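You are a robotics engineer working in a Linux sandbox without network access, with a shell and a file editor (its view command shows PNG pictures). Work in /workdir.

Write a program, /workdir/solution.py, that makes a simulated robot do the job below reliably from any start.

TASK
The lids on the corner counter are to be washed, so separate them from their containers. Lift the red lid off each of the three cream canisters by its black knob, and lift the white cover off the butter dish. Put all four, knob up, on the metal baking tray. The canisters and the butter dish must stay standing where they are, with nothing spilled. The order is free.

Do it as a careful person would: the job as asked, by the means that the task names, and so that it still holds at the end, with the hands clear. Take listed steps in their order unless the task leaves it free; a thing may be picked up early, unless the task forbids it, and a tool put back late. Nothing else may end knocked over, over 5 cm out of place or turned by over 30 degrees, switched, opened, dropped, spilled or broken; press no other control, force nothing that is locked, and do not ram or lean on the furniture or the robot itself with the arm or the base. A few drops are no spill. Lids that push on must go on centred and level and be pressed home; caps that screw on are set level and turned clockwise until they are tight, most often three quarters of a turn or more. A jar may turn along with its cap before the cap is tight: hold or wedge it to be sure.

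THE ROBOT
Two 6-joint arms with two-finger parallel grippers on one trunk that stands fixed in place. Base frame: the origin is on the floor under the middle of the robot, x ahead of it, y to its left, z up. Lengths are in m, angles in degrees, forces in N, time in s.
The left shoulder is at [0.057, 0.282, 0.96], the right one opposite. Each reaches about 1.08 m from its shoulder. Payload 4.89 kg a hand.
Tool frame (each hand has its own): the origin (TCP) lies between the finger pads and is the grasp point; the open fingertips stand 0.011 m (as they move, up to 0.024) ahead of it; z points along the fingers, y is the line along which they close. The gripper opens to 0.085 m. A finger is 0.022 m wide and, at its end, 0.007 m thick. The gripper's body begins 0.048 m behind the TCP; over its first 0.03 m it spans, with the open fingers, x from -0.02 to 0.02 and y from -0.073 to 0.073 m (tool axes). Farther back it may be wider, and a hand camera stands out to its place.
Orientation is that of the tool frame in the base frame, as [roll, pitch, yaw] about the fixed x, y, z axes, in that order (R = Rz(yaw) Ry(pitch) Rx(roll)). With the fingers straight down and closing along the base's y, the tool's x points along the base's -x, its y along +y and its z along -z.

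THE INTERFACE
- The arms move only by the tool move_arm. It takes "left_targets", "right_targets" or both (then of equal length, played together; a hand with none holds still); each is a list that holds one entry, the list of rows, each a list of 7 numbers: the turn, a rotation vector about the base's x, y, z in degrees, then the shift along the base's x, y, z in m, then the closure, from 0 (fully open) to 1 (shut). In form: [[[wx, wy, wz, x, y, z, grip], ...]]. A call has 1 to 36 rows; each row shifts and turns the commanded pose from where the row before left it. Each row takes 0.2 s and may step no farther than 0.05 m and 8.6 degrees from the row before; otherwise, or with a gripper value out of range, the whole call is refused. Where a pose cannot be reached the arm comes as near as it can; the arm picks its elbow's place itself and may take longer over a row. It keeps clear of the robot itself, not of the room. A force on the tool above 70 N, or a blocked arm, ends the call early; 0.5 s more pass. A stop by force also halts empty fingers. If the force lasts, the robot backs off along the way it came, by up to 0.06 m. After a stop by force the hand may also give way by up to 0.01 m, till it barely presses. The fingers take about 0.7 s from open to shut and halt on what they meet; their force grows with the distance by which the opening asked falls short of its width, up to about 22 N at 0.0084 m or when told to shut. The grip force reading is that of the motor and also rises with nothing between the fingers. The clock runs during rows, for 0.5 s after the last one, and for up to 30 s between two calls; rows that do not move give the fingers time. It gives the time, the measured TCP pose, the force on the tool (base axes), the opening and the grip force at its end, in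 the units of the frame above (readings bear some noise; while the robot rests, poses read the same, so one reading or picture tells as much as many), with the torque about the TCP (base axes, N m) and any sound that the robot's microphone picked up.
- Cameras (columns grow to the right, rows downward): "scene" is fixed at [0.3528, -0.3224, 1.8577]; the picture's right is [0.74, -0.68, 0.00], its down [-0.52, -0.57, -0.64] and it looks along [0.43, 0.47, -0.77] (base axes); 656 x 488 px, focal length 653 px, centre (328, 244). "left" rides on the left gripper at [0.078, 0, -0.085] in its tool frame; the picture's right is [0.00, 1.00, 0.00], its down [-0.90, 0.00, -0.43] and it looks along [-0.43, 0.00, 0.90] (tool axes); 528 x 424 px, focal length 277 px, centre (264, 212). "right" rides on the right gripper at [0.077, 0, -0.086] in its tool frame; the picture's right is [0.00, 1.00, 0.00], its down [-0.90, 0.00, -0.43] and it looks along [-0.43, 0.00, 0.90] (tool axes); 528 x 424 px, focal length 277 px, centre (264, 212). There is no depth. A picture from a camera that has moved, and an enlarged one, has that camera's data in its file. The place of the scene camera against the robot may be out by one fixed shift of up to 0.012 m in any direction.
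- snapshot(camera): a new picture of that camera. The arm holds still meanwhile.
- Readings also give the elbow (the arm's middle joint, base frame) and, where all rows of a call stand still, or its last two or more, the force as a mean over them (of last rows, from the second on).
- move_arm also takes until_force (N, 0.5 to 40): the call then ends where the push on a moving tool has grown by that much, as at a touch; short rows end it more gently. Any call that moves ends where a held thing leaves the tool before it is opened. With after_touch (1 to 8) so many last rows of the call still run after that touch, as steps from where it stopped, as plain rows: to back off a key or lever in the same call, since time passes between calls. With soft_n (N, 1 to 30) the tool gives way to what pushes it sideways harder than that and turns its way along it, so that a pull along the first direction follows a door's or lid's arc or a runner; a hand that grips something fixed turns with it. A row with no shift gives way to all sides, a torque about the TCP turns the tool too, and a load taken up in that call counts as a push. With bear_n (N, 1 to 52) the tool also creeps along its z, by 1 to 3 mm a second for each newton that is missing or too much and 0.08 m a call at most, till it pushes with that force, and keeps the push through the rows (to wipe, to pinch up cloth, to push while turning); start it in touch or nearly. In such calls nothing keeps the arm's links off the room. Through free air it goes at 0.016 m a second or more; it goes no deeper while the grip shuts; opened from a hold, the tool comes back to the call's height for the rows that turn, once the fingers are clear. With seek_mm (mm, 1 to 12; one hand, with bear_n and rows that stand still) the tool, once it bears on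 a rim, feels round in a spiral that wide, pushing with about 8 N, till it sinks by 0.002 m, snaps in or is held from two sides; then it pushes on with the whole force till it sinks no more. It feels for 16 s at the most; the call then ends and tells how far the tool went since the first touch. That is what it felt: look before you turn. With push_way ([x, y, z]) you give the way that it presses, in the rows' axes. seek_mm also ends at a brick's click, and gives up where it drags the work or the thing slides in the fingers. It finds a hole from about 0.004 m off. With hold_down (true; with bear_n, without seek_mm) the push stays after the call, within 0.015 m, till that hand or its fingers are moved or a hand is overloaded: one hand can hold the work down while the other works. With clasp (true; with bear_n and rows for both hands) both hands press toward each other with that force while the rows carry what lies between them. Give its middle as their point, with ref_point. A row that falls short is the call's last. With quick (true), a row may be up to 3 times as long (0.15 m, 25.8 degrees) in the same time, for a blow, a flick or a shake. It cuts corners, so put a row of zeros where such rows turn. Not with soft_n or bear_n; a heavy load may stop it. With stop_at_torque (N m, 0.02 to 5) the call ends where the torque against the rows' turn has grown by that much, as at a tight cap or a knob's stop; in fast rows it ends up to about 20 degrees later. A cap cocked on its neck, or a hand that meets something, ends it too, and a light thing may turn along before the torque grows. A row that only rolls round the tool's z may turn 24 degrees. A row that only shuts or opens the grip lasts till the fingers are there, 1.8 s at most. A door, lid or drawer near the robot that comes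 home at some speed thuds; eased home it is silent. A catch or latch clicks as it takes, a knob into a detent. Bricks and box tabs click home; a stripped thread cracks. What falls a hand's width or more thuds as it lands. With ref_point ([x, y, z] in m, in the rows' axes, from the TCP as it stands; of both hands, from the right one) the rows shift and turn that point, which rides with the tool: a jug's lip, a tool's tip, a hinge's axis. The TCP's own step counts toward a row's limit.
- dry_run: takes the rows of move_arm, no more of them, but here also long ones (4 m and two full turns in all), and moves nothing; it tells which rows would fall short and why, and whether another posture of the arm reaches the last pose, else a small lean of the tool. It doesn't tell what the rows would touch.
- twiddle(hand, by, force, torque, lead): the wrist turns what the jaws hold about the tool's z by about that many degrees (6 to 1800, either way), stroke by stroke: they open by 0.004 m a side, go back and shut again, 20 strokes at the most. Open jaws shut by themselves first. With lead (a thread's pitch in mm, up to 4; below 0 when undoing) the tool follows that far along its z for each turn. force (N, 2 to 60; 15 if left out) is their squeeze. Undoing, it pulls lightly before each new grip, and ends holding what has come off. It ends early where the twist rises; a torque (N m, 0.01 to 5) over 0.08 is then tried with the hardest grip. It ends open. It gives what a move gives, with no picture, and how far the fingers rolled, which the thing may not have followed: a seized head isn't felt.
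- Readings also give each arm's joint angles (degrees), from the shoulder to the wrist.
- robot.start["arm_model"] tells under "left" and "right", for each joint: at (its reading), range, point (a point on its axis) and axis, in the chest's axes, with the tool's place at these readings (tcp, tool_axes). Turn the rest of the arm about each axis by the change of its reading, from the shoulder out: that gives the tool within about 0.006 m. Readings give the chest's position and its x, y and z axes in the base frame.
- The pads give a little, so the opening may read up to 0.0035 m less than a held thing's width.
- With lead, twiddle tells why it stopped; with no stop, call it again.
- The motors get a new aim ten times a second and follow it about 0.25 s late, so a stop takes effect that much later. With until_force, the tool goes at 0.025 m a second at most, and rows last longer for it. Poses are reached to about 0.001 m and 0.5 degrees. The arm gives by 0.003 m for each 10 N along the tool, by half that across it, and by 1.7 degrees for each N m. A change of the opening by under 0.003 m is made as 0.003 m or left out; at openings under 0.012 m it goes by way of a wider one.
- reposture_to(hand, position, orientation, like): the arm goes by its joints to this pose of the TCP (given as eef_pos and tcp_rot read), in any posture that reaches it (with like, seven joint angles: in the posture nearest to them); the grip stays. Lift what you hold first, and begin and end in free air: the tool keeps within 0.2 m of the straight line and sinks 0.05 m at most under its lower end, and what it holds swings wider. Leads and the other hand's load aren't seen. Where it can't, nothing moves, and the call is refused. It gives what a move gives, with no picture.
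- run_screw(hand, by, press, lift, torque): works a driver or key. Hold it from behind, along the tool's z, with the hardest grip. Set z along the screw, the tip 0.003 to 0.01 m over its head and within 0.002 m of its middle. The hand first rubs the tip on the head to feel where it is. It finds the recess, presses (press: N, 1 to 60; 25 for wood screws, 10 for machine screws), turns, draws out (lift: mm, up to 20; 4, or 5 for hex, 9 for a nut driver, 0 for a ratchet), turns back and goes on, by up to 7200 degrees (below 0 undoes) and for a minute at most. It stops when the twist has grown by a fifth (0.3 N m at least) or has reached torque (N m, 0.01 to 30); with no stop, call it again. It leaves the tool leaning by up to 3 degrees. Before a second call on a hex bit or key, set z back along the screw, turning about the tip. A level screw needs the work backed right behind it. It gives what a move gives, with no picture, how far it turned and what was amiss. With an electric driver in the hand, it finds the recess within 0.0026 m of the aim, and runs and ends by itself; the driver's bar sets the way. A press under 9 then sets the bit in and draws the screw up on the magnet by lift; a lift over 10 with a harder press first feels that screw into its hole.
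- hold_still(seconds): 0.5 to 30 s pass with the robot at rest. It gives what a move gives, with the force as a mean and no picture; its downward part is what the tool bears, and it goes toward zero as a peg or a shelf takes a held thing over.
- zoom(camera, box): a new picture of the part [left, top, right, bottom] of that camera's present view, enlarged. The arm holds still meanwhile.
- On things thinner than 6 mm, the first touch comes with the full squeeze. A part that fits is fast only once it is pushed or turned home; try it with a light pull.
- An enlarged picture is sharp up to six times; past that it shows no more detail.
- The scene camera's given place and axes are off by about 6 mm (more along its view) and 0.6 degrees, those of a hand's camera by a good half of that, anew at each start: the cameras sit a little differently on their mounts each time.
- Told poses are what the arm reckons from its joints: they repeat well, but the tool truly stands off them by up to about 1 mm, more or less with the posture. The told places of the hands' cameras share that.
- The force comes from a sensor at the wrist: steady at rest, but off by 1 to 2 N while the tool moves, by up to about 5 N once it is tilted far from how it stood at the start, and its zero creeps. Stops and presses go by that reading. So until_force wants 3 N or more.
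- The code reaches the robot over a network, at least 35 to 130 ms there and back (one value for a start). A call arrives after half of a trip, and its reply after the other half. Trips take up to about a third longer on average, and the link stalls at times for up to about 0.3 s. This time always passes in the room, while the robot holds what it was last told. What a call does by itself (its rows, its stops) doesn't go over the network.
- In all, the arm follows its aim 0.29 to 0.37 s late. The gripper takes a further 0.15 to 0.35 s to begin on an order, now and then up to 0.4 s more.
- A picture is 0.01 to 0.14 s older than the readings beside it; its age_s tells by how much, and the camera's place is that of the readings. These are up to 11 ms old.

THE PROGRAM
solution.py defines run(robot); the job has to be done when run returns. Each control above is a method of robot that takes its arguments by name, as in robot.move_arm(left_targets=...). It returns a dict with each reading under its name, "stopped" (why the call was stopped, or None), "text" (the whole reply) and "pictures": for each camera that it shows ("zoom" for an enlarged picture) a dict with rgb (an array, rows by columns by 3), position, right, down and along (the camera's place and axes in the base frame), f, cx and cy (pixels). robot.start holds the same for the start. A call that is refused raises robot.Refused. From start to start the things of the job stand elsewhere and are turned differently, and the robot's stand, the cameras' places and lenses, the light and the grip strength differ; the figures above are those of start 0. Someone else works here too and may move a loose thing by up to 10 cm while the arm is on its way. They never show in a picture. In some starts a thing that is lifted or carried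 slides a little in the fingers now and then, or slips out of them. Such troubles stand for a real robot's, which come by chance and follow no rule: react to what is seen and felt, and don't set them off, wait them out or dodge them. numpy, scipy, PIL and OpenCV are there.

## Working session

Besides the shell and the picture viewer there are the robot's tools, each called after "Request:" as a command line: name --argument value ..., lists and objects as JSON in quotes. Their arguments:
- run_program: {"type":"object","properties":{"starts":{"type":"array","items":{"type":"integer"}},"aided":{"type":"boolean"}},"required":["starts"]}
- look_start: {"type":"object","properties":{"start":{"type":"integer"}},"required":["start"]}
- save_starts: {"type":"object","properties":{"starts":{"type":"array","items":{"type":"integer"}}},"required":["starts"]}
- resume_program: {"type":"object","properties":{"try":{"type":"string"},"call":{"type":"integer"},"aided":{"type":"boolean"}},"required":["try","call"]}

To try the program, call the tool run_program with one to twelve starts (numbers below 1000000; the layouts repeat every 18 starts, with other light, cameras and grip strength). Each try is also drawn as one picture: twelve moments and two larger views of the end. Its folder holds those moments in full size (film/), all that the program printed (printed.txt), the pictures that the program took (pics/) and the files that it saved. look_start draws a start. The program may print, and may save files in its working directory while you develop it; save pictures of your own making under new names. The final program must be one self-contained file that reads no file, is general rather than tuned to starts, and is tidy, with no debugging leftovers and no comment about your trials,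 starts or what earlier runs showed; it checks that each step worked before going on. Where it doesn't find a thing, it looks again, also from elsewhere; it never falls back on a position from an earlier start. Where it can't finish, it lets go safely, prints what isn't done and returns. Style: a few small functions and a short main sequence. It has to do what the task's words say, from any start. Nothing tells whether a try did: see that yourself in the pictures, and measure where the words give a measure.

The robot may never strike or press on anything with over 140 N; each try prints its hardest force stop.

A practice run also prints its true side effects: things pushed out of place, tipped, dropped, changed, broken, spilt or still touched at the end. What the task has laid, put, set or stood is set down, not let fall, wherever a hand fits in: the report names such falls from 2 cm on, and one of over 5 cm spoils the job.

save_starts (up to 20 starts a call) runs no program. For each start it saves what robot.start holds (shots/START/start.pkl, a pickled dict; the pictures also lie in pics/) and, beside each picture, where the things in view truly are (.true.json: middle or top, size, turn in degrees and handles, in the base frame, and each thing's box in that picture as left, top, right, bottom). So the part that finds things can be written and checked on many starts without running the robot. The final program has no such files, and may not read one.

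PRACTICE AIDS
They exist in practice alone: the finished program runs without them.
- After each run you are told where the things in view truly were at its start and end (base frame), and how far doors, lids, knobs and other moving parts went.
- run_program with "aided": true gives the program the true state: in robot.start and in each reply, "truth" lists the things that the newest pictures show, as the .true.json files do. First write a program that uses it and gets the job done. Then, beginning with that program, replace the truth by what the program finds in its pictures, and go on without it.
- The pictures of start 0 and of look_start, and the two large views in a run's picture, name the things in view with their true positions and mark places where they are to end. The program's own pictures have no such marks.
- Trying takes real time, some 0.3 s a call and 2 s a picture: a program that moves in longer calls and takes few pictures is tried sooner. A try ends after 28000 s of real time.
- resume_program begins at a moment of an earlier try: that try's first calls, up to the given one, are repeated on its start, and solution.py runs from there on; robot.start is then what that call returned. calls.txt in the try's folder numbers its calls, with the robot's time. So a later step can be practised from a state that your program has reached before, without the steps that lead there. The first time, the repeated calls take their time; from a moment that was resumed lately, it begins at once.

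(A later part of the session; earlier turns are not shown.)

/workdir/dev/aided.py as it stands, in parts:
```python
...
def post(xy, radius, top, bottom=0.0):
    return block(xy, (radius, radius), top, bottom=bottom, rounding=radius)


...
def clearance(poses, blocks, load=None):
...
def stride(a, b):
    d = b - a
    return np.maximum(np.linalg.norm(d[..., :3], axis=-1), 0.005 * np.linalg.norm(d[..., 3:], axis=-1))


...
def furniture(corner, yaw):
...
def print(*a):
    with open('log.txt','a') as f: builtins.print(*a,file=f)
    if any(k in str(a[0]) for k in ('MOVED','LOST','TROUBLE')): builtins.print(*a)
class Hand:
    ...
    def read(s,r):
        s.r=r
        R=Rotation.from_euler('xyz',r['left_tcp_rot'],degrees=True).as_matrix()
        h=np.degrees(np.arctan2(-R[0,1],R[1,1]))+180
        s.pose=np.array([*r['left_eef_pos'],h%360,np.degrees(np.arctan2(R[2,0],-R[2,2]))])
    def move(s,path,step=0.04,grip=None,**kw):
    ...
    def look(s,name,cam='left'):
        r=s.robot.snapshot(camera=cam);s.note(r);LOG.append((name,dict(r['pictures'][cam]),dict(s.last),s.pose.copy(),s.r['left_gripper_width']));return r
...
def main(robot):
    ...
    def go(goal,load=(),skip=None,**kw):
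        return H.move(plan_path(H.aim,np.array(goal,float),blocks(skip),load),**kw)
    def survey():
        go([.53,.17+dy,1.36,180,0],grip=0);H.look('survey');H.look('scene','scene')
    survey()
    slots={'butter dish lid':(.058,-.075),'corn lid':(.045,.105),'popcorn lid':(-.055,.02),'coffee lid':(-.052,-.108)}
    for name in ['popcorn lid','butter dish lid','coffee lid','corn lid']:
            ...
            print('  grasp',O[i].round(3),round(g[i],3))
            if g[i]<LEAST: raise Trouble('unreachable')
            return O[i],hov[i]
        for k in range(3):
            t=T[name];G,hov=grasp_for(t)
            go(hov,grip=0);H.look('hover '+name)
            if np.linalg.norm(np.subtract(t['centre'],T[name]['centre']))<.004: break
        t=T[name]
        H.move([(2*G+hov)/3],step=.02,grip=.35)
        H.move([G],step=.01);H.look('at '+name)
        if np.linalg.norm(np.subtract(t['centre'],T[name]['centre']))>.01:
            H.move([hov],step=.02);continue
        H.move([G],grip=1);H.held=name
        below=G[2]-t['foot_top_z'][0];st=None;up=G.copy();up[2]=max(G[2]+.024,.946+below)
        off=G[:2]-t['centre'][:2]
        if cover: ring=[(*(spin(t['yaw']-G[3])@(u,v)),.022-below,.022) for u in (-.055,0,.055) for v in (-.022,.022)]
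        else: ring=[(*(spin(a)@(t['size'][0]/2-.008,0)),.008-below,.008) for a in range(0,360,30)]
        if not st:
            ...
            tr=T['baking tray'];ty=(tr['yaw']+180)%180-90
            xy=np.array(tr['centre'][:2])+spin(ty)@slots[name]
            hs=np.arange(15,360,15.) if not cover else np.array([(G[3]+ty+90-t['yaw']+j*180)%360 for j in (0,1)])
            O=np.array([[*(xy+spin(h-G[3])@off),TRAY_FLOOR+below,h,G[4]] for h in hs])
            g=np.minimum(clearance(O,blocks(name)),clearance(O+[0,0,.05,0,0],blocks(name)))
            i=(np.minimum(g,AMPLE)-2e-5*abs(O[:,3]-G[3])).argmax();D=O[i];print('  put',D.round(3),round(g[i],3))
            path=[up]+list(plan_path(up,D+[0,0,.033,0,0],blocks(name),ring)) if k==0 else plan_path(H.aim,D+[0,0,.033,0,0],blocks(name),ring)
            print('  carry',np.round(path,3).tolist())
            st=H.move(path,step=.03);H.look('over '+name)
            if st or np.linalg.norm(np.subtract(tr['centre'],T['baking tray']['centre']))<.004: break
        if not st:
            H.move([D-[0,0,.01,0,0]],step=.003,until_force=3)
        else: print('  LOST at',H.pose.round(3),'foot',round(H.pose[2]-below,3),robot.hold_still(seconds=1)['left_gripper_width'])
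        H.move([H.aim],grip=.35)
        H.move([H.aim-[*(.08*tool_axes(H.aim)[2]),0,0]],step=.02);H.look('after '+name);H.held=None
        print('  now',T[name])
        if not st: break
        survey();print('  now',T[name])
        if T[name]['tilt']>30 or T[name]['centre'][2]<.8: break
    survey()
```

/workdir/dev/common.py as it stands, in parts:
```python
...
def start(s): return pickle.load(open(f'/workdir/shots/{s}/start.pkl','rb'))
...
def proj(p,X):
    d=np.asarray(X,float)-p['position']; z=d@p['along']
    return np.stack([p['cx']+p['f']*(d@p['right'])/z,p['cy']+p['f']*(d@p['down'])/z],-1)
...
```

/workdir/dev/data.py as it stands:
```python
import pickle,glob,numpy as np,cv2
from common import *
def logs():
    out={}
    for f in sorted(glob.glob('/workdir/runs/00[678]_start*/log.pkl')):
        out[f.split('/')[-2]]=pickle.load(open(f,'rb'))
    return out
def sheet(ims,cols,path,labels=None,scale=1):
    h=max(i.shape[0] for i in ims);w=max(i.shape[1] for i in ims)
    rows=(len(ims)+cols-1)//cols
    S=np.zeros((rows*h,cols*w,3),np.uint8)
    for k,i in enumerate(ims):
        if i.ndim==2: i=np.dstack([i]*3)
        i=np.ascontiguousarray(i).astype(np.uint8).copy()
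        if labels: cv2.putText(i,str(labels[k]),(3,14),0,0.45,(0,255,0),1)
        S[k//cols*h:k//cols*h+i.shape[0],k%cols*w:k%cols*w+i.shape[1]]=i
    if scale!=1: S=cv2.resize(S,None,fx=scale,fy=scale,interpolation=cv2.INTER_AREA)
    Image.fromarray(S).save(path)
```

View /workdir/dev/a.png

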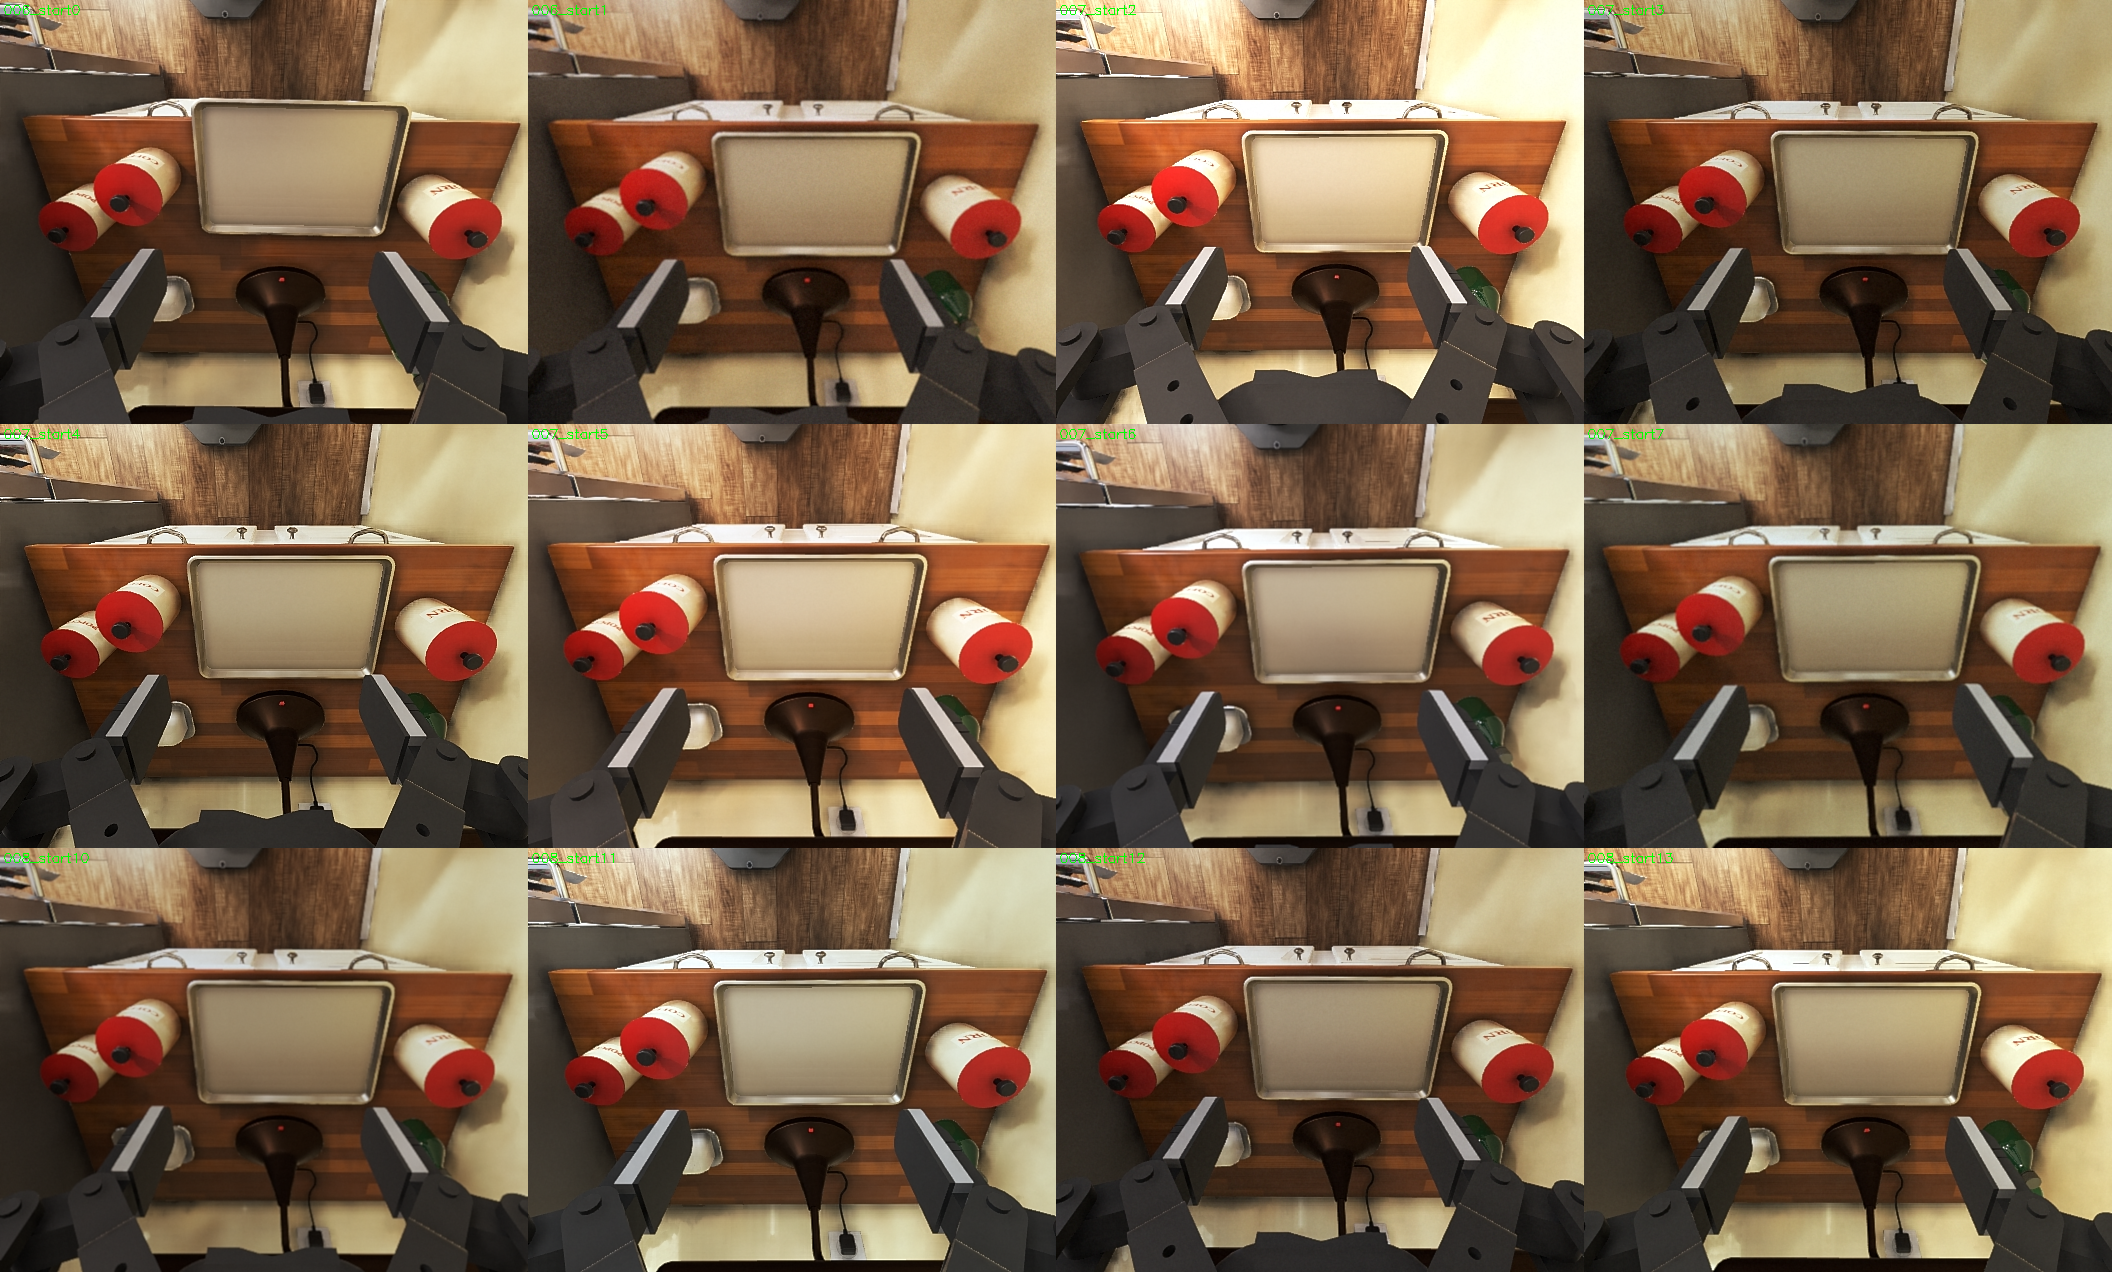

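View /workdir/dev/b.png

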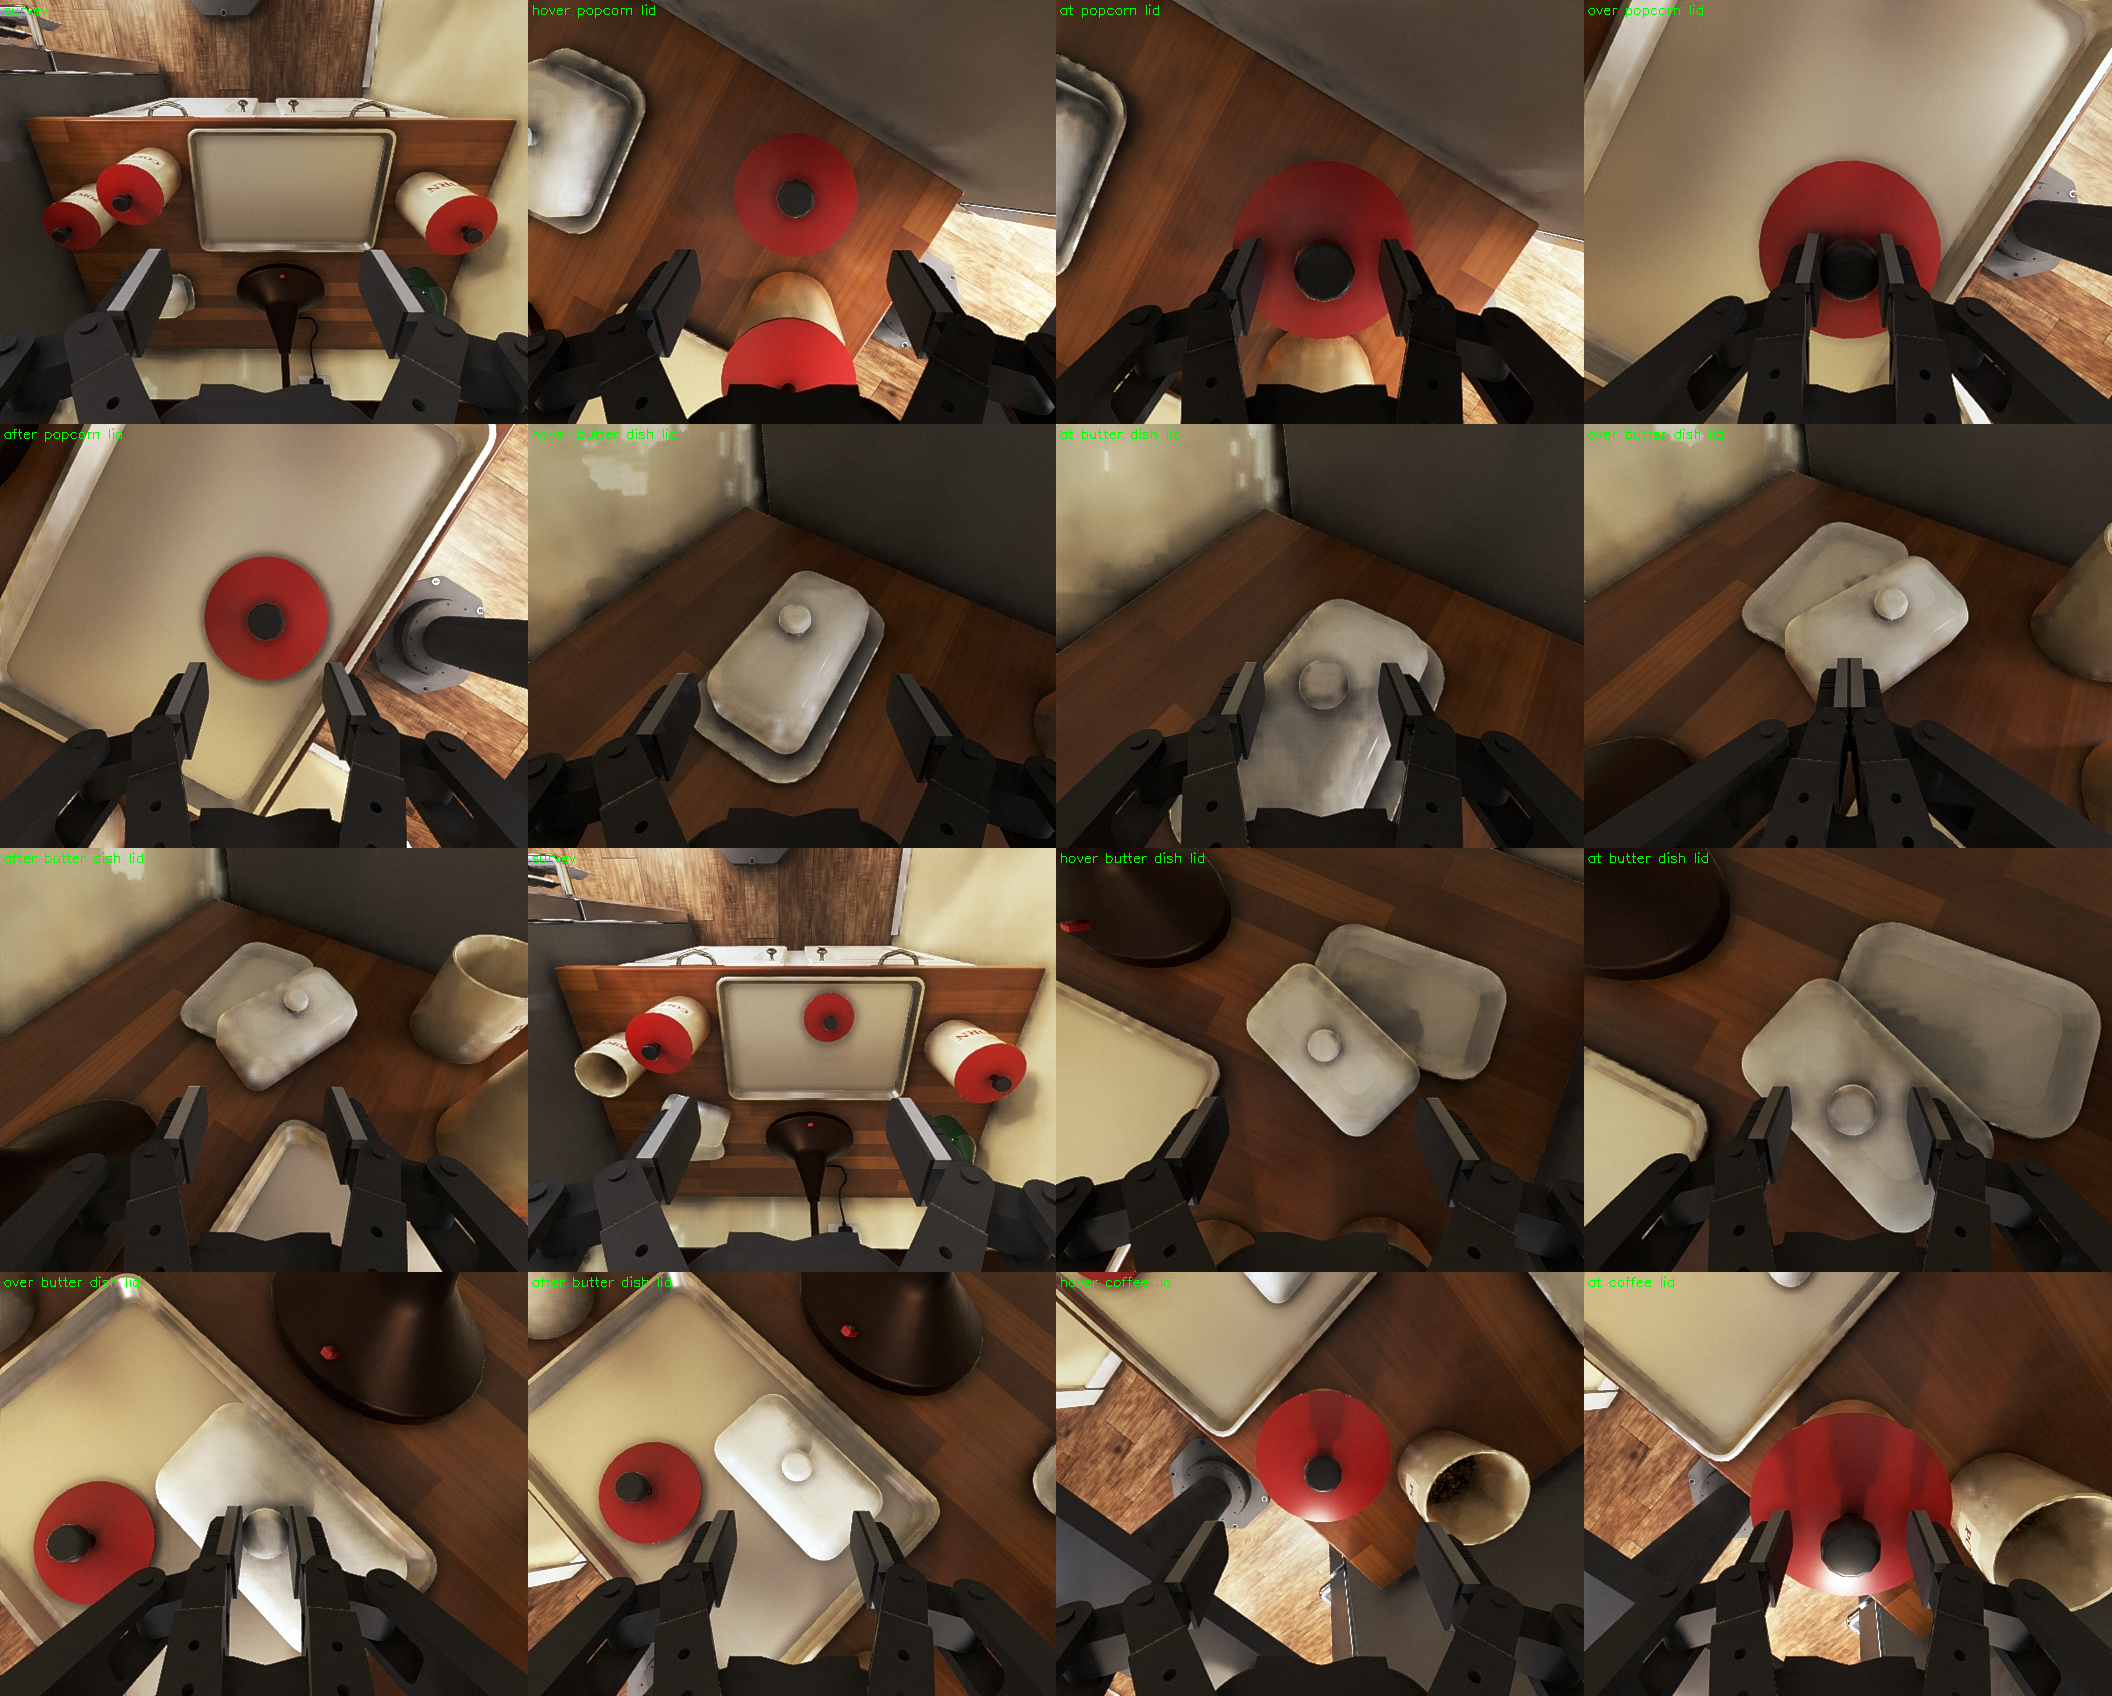

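```bash
cd /workdir/dev && python -c "
from data import *
np.set_printoptions(suppress=True,precision=2,linewidth=200)
R=np.array([start(s)['right_eef_pos'] for s in range(38)]);print(R.min(0),R.max(0));print(R[np.argsort(-R[:,1])][:8]);print(R[np.argsort(R[:,2])][:5])
R=np.array([start(s)['left_eef_pos'] for s in range(38)]);print(R.min(0),R.max(0))
L=logs()
def col(p,X):
    uv=proj(p,X).astype(int);ok=(uv[:,0]>=0)&(uv[:,0]<528)&(uv[:,1]>=0)&(uv[:,1]<235)
    return p['rgb'][uv[ok,1],uv[ok,0]].astype(float)
A={}
for k,l in L.items():
  for n,p,T,pose,w in l:
    if n=='scene' or n[:4] in('over','at p','at c','at b','lift','low '): continue
    a=np.radians(np.arange(0,360,30));ring=np.c_[np.cos(a),np.sin(a),0*a]
    for m in ('corn lid','coffee lid','popcorn lid'):
        if n.endswith(m): A.setdefault('red',[]).append(col(p,T[m]['centre']+ring*.04+[0,0,-.01]))
    if n.endswith('dish lid'): A.setdefault('white',[]).append(col(p,T['butter dish lid']['centre']+ring*.025+[0,0,.015]))
    if n=='survey':
        A.setdefault('tray',[]).append(col(p,T['baking tray']['centre']+ring*.02))
        A.setdefault('wood',[]).append(col(p,np.array(T['coffee lid']['centre'])*[1,1,0]+ring*.02+[-.07,-.12,.91]))
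    if n=='hover butter dish lid': A.setdefault('wood2',[]).append(col(p,np.array(T['butter dish lid']['centre'])*[1,1,0]+ring*.02+[.12,-.1,.91]))
for k,v in A.items():
    v=np.concatenate(v);g=np.log(v+8)
    print(k,len(v),'rgb',np.percentile(v,[5,50,95],axis=0).T.ravel(),'R/G',np.percentile(g[:,0]-g[:,1],[2,10,50,90,98]),'G/B',np.percentile(g[:,1]-g[:,2],[2,10,50,90,98]))
ims=[]
for k in list(L)[2:14]:
  for n,p,T,pose,w in L[k]:
    if n=='hover butter dish lid':
        u,v=proj(p,T['butter dish lid']['handles'][0]).astype(int)
        ims.append(cv2.resize(p['rgb'][v-60:v+100,u-80:u+80],None,fx=2.5,fy=2.5,interpolation=cv2.INTER_CUBIC));break
sheet(ims[:8],4,'a.png')
"; cat motion.py | head -3
```

```text
[ 0.36 -0.15  1.19] [ 0.38 -0.06  1.38]
[[ 0.38 -0.06  1.28]
 [ 0.38 -0.07  1.28]
 [ 0.38 -0.08  1.26]
 [ 0.38 -0.08  1.28]
 [ 0.38 -0.08  1.26]
 [ 0.38 -0.08  1.21]
 [ 0.38 -0.08  1.24]
 [ 0.38 -0.08  1.29]]
[[ 0.38 -0.08  1.19]
 [ 0.37 -0.1   1.19]
 [ 0.38 -0.1   1.19]
 [ 0.36 -0.15  1.2 ]
 [ 0.38 -0.09  1.2 ]]
[0.29 0.17 1.19] [0.59 0.56 1.3 ]
tray 516 rgb [119.  161.  214.   35.  139.  186.5  27.  107.  157. ] R/G [-0.06  0.08  0.14  1.21  1.31] G/B [0.09 0.15 0.22 0.27 0.29]
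wood 516 rgb [ 99.   145.   201.5   47.75  71.   112.    18.    36.    64.75] R/G [0.12 0.51 0.65 0.72 0.76] G/B [0.11 0.46 0.6  0.8  0.86]
red 1046 rgb [102.   155.   210.75  25.    39.    55.    19.    33.    49.  ] R/G [0.97 1.07 1.23 1.39 1.49] G/B [0.02 0.08 0.15 0.23 0.27]
white 372 rgb [123.   175.   230.   110.   166.5  230.    85.1  141.   220.45] R/G [-0.13 -0.    0.06  0.12  0.16] G/B [0.   0.05 0.15 0.25 0.3 ]
wood2 264 rgb [ 43.    55.   128.85  26.    34.   111.85  12.    19.    88.  ] R/G [0.09 0.17 0.41 0.49 0.56] G/B [0.22 0.29 0.44 0.54 0.59]
from dataclasses import dataclass

import cv2
```

View /workdir/dev/a.png

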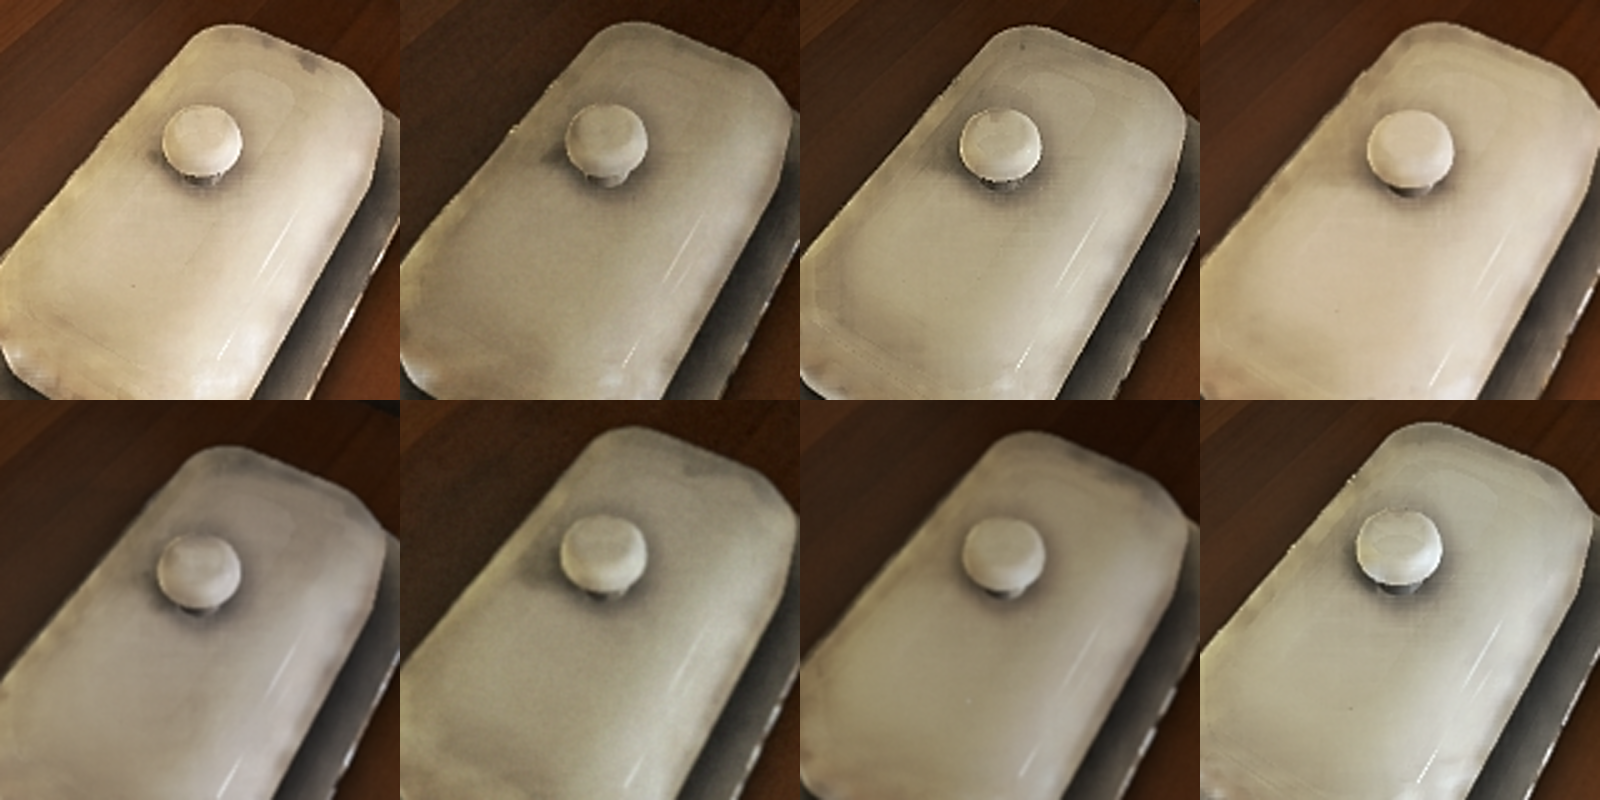

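```bash
cd /workdir/dev && python - <<'E'
s=open('aided.py').read()
s=s.replace("""        go([.53,.17+dy,1.36,180,0],grip=0);H.look('survey');H.look('scene','scene')
    survey()
""","""        for i,v in enumerate([(0.01,0,1.36,180,0),(0.13,-0.13,1.30,160,-15),(0.13,0.17,1.30,200,-15),(0.2,-0.27,1.21,320,40),(0.2,0.25,1.21,40,40)][:n]):
            go(np.array(v)+[.52,.1725+dy,0,0,0],grip=0);H.look('s%d'%i)
    survey(5)
    rng=np.random.default_rng(int(1e4*robot.start['right_eef_pos'][2]+1e4*robot.start['left_eef_pos'][0]))
""").replace("def survey():","def survey(n=3):")
s=s.replace("""        H.move([(2*G+hov)/3],step=.02,grip=.35)
""","""        H.move([(G+hov)/2],step=.02);H.look('mid '+name)
        H.move([(2*G+hov)/3],step=.02,grip=.35)
""")
s=s.replace("""            st=H.move(path,step=.03);H.look""","""            if attempt==0 and rng.random()<.5:
                P=np.concatenate([np.linspace(a,b,int(stride(a,b)/.01)+2)[1:] for a,b in zip([H.aim]+path[:-1],path)]);j=rng.integers(2,len(P));P=P[:j]
                H.move(list(P[1::2])+[P[-1]],step=.03);H.move([H.aim],grip=0);st='let go';break
            st=H.move(path,step=.03);H.look""")
s=s.replace("""        if not st: break
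        survey();print('  now',T[name])
""","""        survey();print('  now',T[name])
        if not st: break
        print('  LOST lies',name,T[name]['centre'],T[name]['tilt'])
""")
s=s.replace("""T[name]['centre'][2]<.8: break
    survey()""","""T[name]['centre'][2]<.8: break
""")
open('collect.py','w').write(s);open('../solution.py','w').write(s)
exec(open('motion.py').read())
room=furniture(np.array([.52,.1725]),0)+[post((.38,-.06),.1,3,1.16),post((.63,-.05),.054,1.07),post((.7,-.18),.05,1.05),post((.68,.5),.057,1.08)]
for v in [(0.01,0,1.36,180,0),(0.13,-0.13,1.30,160,-15),(0.13,0.17,1.30,200,-15),(0.2,-0.27,1.21,320,40),(0.2,0.25,1.21,40,40)]:
    print(v,clearance(np.array(v)+[.52,.1725,0,0,0],room,()))
E
```

```text
(0.01, 0, 1.36, 180, 0) 0.07963015473605206
(0.13, -0.13, 1.3, 160, -15) 0.054339128911495206
(0.13, 0.17, 1.3, 200, -15) 0.11031583547592164
(0.2, -0.27, 1.21, 320, 40) 0.009199020146775809
(0.2, 0.25, 1.21, 40, 40) 0.06243252468109131
```

```bash
cd /workdir/dev && sed -i 's/(0.2,-0.27,1.21,320,40)/(0.2,-0.2,1.23,300,35)/' collect.py && cp collect.py ../solution.py && python - <<'E'
exec(open('motion.py').read())
room=furniture(np.array([.52,.1725]),0)+[post((.38,-.06),.1,3,1.16),post((.63,-.05),.054,1.07),post((.7,-.18),.05,1.05),post((.68,.5),.057,1.08)]
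print(clearance(np.array((0.2,-0.2,1.23,300,35))+[.52,.1725,0,0,0],room,()))
E
```

```text
0.049809356153011325
```

Request:
run_program --starts '[19,20,21,22,23,24,25,36]' --aided true

```text
start 19: the program ran to its end; ended at 172 s after 110 calls; force stops 0; side effects: none; picture: runs/009_start19/film.png
truly, at the start (base frame, m): corn lid middle [0.68, 0.45, 1.056], turned 90.0 degrees; baking tray middle [0.675, 0.17, 0.919], turned -90.0 degrees; butter dish lid middle [0.941, -0.15, 0.954], turned -86.0 degrees; coffee lid middle [0.63, -0.1, 1.046], turned 90.0 degrees; popcorn lid middle [0.7, -0.23, 1.026], turned 90.0 degrees; coffee canister middle [0.63, -0.1, 0.97], turned -90.0 degrees; corn canister middle [0.68, 0.45, 0.975], turned -90.0 degrees; left fridge door middle [0.413, -0.554, 1.27], turned to 0.0 degrees (shut 0.0, open 110.0)
truly, at the end (base frame, m): corn lid middle [0.72, 0.274, 0.936], turned 96.0 degrees; baking tray middle [0.675, 0.17, 0.919], turned -90.0 degrees; butter dish lid middle [0.733, 0.094, 0.951], turned -90.0 degrees; coffee lid middle [0.622, 0.063, 0.936], turned 33.0 degrees; popcorn lid middle [0.62, 0.19, 0.936], turned 90.0 degrees; desk lamp middle [0.925, 0.205, 1.091], turned -90.0 degrees; corn canister middle [0.68, 0.45, 0.975], turned -90.0 degrees; coffee canister middle [0.63, -0.1, 0.97], turned -90.0 degrees; left fridge door middle [0.413, -0.554, 1.27], turned to 0.0 degrees (shut 0.0, open 110.0); desk lamp switch middle [0.865, 0.16, 0.948], turned to -0.0 degrees (shut 0.0, open 50.0)
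truly, parts that move: left fridge door turns from 0 (shut) to 110 (open) degrees: 0 at the start, 0 to 0 on the way, 0 at the end; desk lamp switch turns from 0 (shut) to 50 (open) degrees: -0 at the start, -0 to -0 on the way, -0 at the end; corner left drawer slides from 0 (shut) to 345 (open) mm: 0 at the start, 0 to 0 on the way, 0 at the end; corner right drawer slides from 0 (shut) to 345 (open) mm: 0 at the start, 0 to 0 on the way, 0 at the end
  LOST at [  0.618   0.062   0.992 181.432  19.8  ] foot 0.946 0.0851
  LOST lies coffee lid [0.618, 0.064, 0.936] 0

start 20: the program ran to its end; ended at 183 s after 110 calls; force stops 0; side effects: coffee lid was dropped, not set down; picture: runs/009_start20/film.png
truly, at the start (base frame, m): corn lid middle [0.68, 0.5, 1.056], turned 90.0 degrees; baking tray middle [0.675, 0.22, 0.919], turned -90.0 degrees; butter dish lid middle [0.941, -0.1, 0.954], turned -86.0 degrees; coffee lid middle [0.63, -0.05, 1.046], turned 90.0 degrees; popcorn lid middle [0.7, -0.18, 1.026], turned 90.0 degrees; left fridge door middle [0.413, -0.504, 1.27], turned to 0.0 degrees (shut 0.0, open 110.0); coffee canister middle [0.63, -0.05, 0.97], turned -90.0 degrees
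truly, at the end (base frame, m): corn lid middle [0.72, 0.325, 0.936], turned 90.0 degrees; baking tray middle [0.675, 0.22, 0.919], turned -90.0 degrees; butter dish lid middle [0.734, 0.144, 0.951], turned -94.0 degrees; coffee lid middle [0.627, 0.077, 0.938], turned -11.0 degrees; popcorn lid middle [0.62, 0.24, 0.936], turned 90.0 degrees; desk lamp middle [0.924, 0.255, 1.091], turned -90.0 degrees; corn canister middle [0.68, 0.5, 0.975], turned -90.0 degrees; left fridge door middle [0.413, -0.504, 1.27], turned to 0.0 degrees (shut 0.0, open 110.0); coffee canister middle [0.631, -0.053, 0.97], turned -90.0 degrees; desk lamp switch middle [0.865, 0.21, 0.948], turned to -0.0 degrees (shut 0.0, open 50.0)
truly, parts that move: left fridge door turns from 0 (shut) to 110 (open) degrees: 0 at the start, 0 to 0 on the way, 0 at the end; desk lamp switch turns from 0 (shut) to 50 (open) degrees: -0 at the start, -0 to -0 on the way, -0 at the end; corner left drawer slides from 0 (shut) to 345 (open) mm: 0 at the start, 0 to 0 on the way, 0 at the end; corner right drawer slides from 0 (shut) to 345 (open) mm: 0 at the start, 0 to 0 on the way, 0 at the end
  LOST at [  0.814   0.047   1.026 305.087  60.1  ] foot 0.947 0.0848
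  LOST lies butter dish lid [0.833, 0.038, 0.958] 11
  LOST at [  0.62    0.008   1.094 236.8    20.1  ] foot 1.048 0.0851
  LOST lies coffee lid [0.627, 0.077, 0.938] 141

start 21: the program ran to its end; ended at 210 s after 130 calls; force stops 0; side effects: popcorn lid was dropped, not set down; picture: runs/009_start21/film.png
truly, at the start (base frame, m): corn lid middle [0.68, 0.45, 1.056], turned 90.0 degrees; baking tray middle [0.675, 0.17, 0.919], turned -90.0 degrees; butter dish lid middle [0.941, -0.15, 0.954], turned -86.0 degrees; coffee lid middle [0.63, -0.1, 1.046], turned 90.0 degrees; popcorn lid middle [0.7, -0.23, 1.026], turned 90.0 degrees; corn canister middle [0.68, 0.45, 0.975], turned -90.0 degrees; left fridge door middle [0.413, -0.554, 1.27], turned to 0.0 degrees (shut 0.0, open 110.0); coffee canister middle [0.63, -0.1, 0.97], turned -90.0 degrees; desk lamp middle [0.924, 0.205, 1.091], turned -90.0 degrees
truly, at the end (base frame, m): corn lid middle [0.72, 0.275, 0.936], turned 91.0 degrees; baking tray middle [0.675, 0.17, 0.919], turned -90.0 degrees; butter dish lid middle [0.735, 0.096, 0.951], turned -89.0 degrees; coffee lid middle [0.623, 0.063, 0.936], turned 40.0 degrees; popcorn lid middle [0.767, -0.12, 0.934], turned -40.0 degrees; desk lamp middle [0.924, 0.205, 1.091], turned -90.0 degrees; corn canister middle [0.68, 0.45, 0.975], turned -90.0 degrees; left fridge door middle [0.413, -0.554, 1.27], turned to 0.0 degrees (shut 0.0, open 110.0); coffee canister middle [0.63, -0.1, 0.97], turned -90.0 degrees; desk lamp switch middle [0.865, 0.16, 0.948], turned to -0.0 degrees (shut 0.0, open 50.0)
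truly, parts that move: left fridge door turns from 0 (shut) to 110 (open) degrees: 0 at the start, 0 to 0 on the way, 0 at the end; desk lamp switch turns from 0 (shut) to 50 (open) degrees: -0 at the start, -0 to -0 on the way, -0 at the end; corner left drawer slides from 0 (shut) to 345 (open) mm: 0 at the start, 0 to 0 on the way, 0 at the end; corner right drawer slides from 0 (shut) to 345 (open) mm: 0 at the start, 0 to 0 on the way, 0 at the end
  LOST at [  0.721  -0.184   1.072 293.466  19.9  ] foot 1.026 0.0853
  LOST lies popcorn lid [0.767, -0.12, 0.934] 138
  LOST at [  0.899  -0.091   1.026 306.246  60.001] foot 0.946 0.0853
  LOST lies butter dish lid [0.891, -0.103, 0.96] 11
  LOST at [  0.716   0.29    0.992 104.243  25.2  ] foot 0.946 0.0853
  LOST lies corn lid [0.717, 0.292, 0.936] 0

start 22: the program ran to its end; ended at 81 s after 50 calls; force stops 0; side effects: popcorn lid was dropped, not set down; picture: runs/009_start22/film.png
truly, at the start (base frame, m): corn lid middle [0.68, 0.5, 1.056], turned 90.0 degrees; baking tray middle [0.675, 0.22, 0.919], turned -90.0 degrees; butter dish lid middle [0.941, -0.1, 0.954], turned -86.0 degrees; coffee lid middle [0.63, -0.05, 1.046], turned 90.0 degrees; popcorn lid middle [0.7, -0.18, 1.026], turned 90.0 degrees; corn canister middle [0.68, 0.5, 0.975], turned -90.0 degrees; coffee canister middle [0.63, -0.05, 0.97], turned -90.0 degrees; left fridge door middle [0.413, -0.504, 1.27], turned to 0.0 degrees (shut 0.0, open 110.0); desk lamp middle [0.924, 0.255, 1.091], turned -90.0 degrees
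truly, at the end (base frame, m): corn lid middle [0.68, 0.5, 1.056], turned 90.0 degrees; baking tray middle [0.675, 0.22, 0.919], turned -90.0 degrees; butter dish lid middle [0.94, -0.082, 0.959], turned -82.0 degrees; coffee lid middle [0.63, -0.05, 1.046], turned 90.0 degrees; popcorn lid middle [0.781, -0.003, 0.932], turned -136.0 degrees; desk lamp middle [0.924, 0.255, 1.091], turned -90.0 degrees; corn canister middle [0.68, 0.5, 0.975], turned -90.0 degrees; coffee canister middle [0.63, -0.05, 0.97], turned -90.0 degrees; left fridge door middle [0.413, -0.504, 1.27], turned to 0.0 degrees (shut 0.0, open 110.0); desk lamp switch middle [0.865, 0.21, 0.948], turned to -0.0 degrees (shut 0.0, open 50.0)
truly, parts that move: left fridge door turns from 0 (shut) to 110 (open) degrees: 0 at the start, 0 to 0 on the way, 0 at the end; desk lamp switch turns from 0 (shut) to 50 (open) degrees: -0 at the start, -0 to -0 on the way, -0 at the end; corner left drawer slides from 0 (shut) to 345 (open) mm: 0 at the start, 0 to 0 on the way, 0 at the end; corner right drawer slides from 0 (shut) to 345 (open) mm: 0 at the start, 0 to 0 on the way, 0 at the end
  LOST at [  0.733  -0.131   1.074 263.8    24.9  ] foot 1.028 0.0851
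  LOST lies popcorn lid [0.781, -0.003, 0.932] 180
  LOST at [  0.885  -0.03    1.026 304.213  60.   ] foot 0.947 0.0848
  LOST lies butter dish lid [0.94, -0.082, 0.959] 4
TROUBLE no clear way for the arm

start 23: the program crashed; ended at 0 s after 0 calls; force stops 0; side effects: none; picture: runs/009_start23/film.png
truly, at the start (base frame, m): corn lid middle [0.68, 0.45, 1.056], turned 90.0 degrees; baking tray middle [0.675, 0.17, 0.919], turned -90.0 degrees; butter dish lid middle [0.941, -0.15, 0.954], turned -86.0 degrees; coffee lid middle [0.63, -0.1, 1.046], turned 90.0 degrees; popcorn lid middle [0.7, -0.23, 1.026], turned 90.0 degrees; corn canister middle [0.68, 0.45, 0.975], turned -90.0 degrees; desk lamp middle [0.924, 0.205, 1.091], turned -90.0 degrees; coffee canister middle [0.63, -0.1, 0.97], turned -90.0 degrees; desk lamp switch middle [0.865, 0.16, 0.948], turned to -0.0 degrees (shut 0.0, open 50.0)
truly, at the end (base frame, m): corn lid middle [0.68, 0.45, 1.056], turned 90.0 degrees; baking tray middle [0.675, 0.17, 0.919], turned -90.0 degrees; butter dish lid middle [0.941, -0.15, 0.954], turned -86.0 degrees; coffee lid middle [0.63, -0.1, 1.046], turned 90.0 degrees; popcorn lid middle [0.7, -0.23, 1.026], turned 90.0 degrees; corn canister middle [0.68, 0.45, 0.975], turned -90.0 degrees; desk lamp middle [0.924, 0.205, 1.091], turned -90.0 degrees; coffee canister middle [0.63, -0.1, 0.97], turned -90.0 degrees; desk lamp switch middle [0.865, 0.16, 0.948], turned to -0.0 degrees (shut 0.0, open 50.0)
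truly, parts that move: desk lamp switch turns from 0 (shut) to 50 (open) degrees: -0 at the start, -0 to -0 on the way, -0 at the end
Traceback (most recent call last):
  File "solution.py", line 178, in run
    try: main(robot)
         ~~~~^^^^^^^
  File "solution.py", line 184, in main
    dy=T['left fridge door']['centre'][1]+.504 if 'left fridge door' in T else [t for t in robot.start['truth'] if 'fridge' in t['name']][0]['centre'][1]+.504
                                                                               ~~~~~~~~~~~~~~~~~~~~~~~~~~~~~~~~~~~~~~~~~~~~~~~~~~~~~~~~~~^^^
IndexError: list index out of range

start 24: the program ran to its end; ended at 205 s after 130 calls; force stops 0; side effects: none; picture: runs/009_start24/film.png
truly, at the start (base frame, m): corn lid middle [0.68, 0.5, 1.056], turned 90.0 degrees; baking tray middle [0.675, 0.22, 0.919], turned -90.0 degrees; butter dish lid middle [0.941, -0.1, 0.954], turned -86.0 degrees; coffee lid middle [0.63, -0.05, 1.046], turned 90.0 degrees; popcorn lid middle [0.7, -0.18, 1.026], turned 90.0 degrees; corn canister middle [0.68, 0.5, 0.975], turned -90.0 degrees; left fridge door middle [0.413, -0.504, 1.27], turned to 0.0 degrees (shut 0.0, open 110.0)
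truly, at the end (base frame, m): corn lid middle [0.72, 0.324, 0.936], turned 95.0 degrees; baking tray middle [0.675, 0.22, 0.919], turned -90.0 degrees; butter dish lid middle [0.731, 0.146, 0.951], turned -89.0 degrees; coffee lid middle [0.622, 0.112, 0.936], turned 45.0 degrees; popcorn lid middle [0.618, 0.241, 0.936], turned 89.0 degrees; desk lamp middle [0.925, 0.255, 1.091], turned -90.0 degrees; corn canister middle [0.68, 0.5, 0.975], turned -90.0 degrees; left fridge door middle [0.413, -0.504, 1.27], turned to 0.0 degrees (shut 0.0, open 110.0); desk lamp switch middle [0.865, 0.21, 0.948], turned to -0.0 degrees (shut 0.0, open 50.0)
truly, parts that move: left fridge door turns from 0 (shut) to 110 (open) degrees: 0 at the start, 0 to 0 on the way, 0 at the end; desk lamp switch turns from 0 (shut) to 50 (open) degrees: -0 at the start, -0 to -0 on the way, -0 at the end; corner left drawer slides from 0 (shut) to 345 (open) mm: 0 at the start, 0 to 0 on the way, 0 at the end; corner right drawer slides from 0 (shut) to 345 (open) mm: 0 at the start, 0 to 0 on the way, 0 at the end
  LOST at [  0.897  -0.047   1.026 304.692  60.302] foot 0.946 0.0848
  LOST lies butter dish lid [0.896, -0.06, 0.961] 11
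  LOST at [  0.715   0.366   1.026 102.266  19.7  ] foot 0.981 0.0853
  LOST lies corn lid [0.715, 0.365, 0.943] 9

start 25: the program ran to its end; ended at 142 s after 90 calls; force stops 0; side effects: coffee lid was dropped, not set down; picture: runs/009_start25/film.png
truly, at the start (base frame, m): corn lid middle [0.68, 0.5, 1.056], turned 90.0 degrees; baking tray middle [0.675, 0.22, 0.919], turned -90.0 degrees; butter dish lid middle [0.941, -0.1, 0.954], turned -86.0 degrees; coffee lid middle [0.63, -0.05, 1.046], turned 90.0 degrees; popcorn lid middle [0.7, -0.18, 1.026], turned 90.0 degrees; coffee canister middle [0.63, -0.05, 0.97], turned -90.0 degrees; corn canister middle [0.68, 0.5, 0.975], turned -90.0 degrees; left fridge door middle [0.413, -0.504, 1.27], turned to 0.0 degrees (shut 0.0, open 110.0)
truly, at the end (base frame, m): corn lid middle [0.721, 0.327, 0.936], turned 90.0 degrees; baking tray middle [0.675, 0.22, 0.919], turned -90.0 degrees; butter dish lid middle [0.733, 0.145, 0.951], turned -90.0 degrees; coffee lid middle [0.587, 0.123, 0.938], turned -36.0 degrees; popcorn lid middle [0.621, 0.24, 0.936], turned 95.0 degrees; desk lamp middle [0.925, 0.255, 1.091], turned -90.0 degrees; corn canister middle [0.68, 0.5, 0.975], turned -90.0 degrees; coffee canister middle [0.63, -0.051, 0.97], turned -90.0 degrees; left fridge door middle [0.413, -0.504, 1.27], turned to 0.0 degrees (shut 0.0, open 110.0); desk lamp switch middle [0.865, 0.21, 0.948], turned to -0.0 degrees (shut 0.0, open 50.0)
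truly, parts that move: left fridge door turns from 0 (shut) to 110 (open) degrees: 0 at the start, 0 to 0 on the way, 0 at the end; desk lamp switch turns from 0 (shut) to 50 (open) degrees: -0 at the start, -0 to -0 on the way, -0 at the end; corner left drawer slides from 0 (shut) to 345 (open) mm: 0 at the start, 0 to 0 on the way, 0 at the end; corner right drawer slides from 0 (shut) to 345 (open) mm: 0 at the start, 0 to 0 on the way, 0 at the end
  LOST at [  0.616   0.018   1.106 216.933  19.5  ] foot 1.061 0.0853
  LOST lies coffee lid [0.587, 0.123, 0.938] 141

start 36: the program ran to its end; ended at 199 s after 130 calls; force stops 0; side effects: coffee lid on the floor; coffee lid was dropped, not set down; corn lid was dropped, not set down; picture: runs/009_start36/film.png
truly, at the start (base frame, m): corn lid middle [0.68, 0.5, 1.056], turned 90.0 degrees; baking tray middle [0.625, 0.231, 0.919], turned -90.0 degrees; butter dish lid middle [0.941, -0.1, 0.954], turned -86.0 degrees; coffee lid middle [0.63, -0.05, 1.046], turned 90.0 degrees; popcorn lid middle [0.7, -0.18, 1.026], turned 90.0 degrees; corn canister middle [0.68, 0.5, 0.975], turned -90.0 degrees; left fridge door middle [0.413, -0.504, 1.27], turned to 0.0 degrees (shut 0.0, open 110.0); coffee canister middle [0.63, -0.05, 0.97], turned -90.0 degrees
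truly, at the end (base frame, m): corn lid middle [0.672, 0.335, 0.936], turned 76.0 degrees; baking tray middle [0.625, 0.231, 0.919], turned -91.0 degrees; butter dish lid middle [0.683, 0.156, 0.951], turned -90.0 degrees; coffee lid middle [0.362, 0.107, 0.022], turned 70.0 degrees; popcorn lid middle [0.57, 0.251, 0.936], turned 111.0 degrees; desk lamp middle [0.924, 0.255, 1.091], turned -90.0 degrees; corn canister middle [0.68, 0.5, 0.975], turned -90.0 degrees; left fridge door middle [0.413, -0.504, 1.27], turned to 0.0 degrees (shut 0.0, open 110.0); coffee canister middle [0.63, -0.05, 0.97], turned -90.0 degrees; desk lamp switch middle [0.865, 0.21, 0.948], turned to -0.0 degrees (shut 0.0, open 50.0)
truly, parts that move: left fridge door turns from 0 (shut) to 110 (open) degrees: 0 at the start, 0 to 0 on the way, 0 at the end; desk lamp switch turns from 0 (shut) to 50 (open) degrees: -0 at the start, -0 to -0 on the way, -0 at the end; corner left drawer slides from 0 (shut) to 345 (open) mm: 0 at the start, 0 to 0 on the way, 0 at the end; corner right drawer slides from 0 (shut) to 345 (open) mm: 0 at the start, 0 to 0 on the way, 0 at the end
  LOST at [  0.662   0.135   0.992 279.842  25.1  ] foot 0.946 0.0851
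  LOST lies popcorn lid [0.664, 0.133, 0.936] 0
  LOST at [  0.484   0.106   0.991 205.468  19.9  ] foot 0.946 0.0851
  LOST lies coffee lid [0.362, 0.107, 0.022] 0
  LOST at [ 0.655  0.379  1.095 85.9   19.8  ] foot 1.049 0.0851
  LOST lies corn lid [0.655, 0.377, 0.944] 9
```

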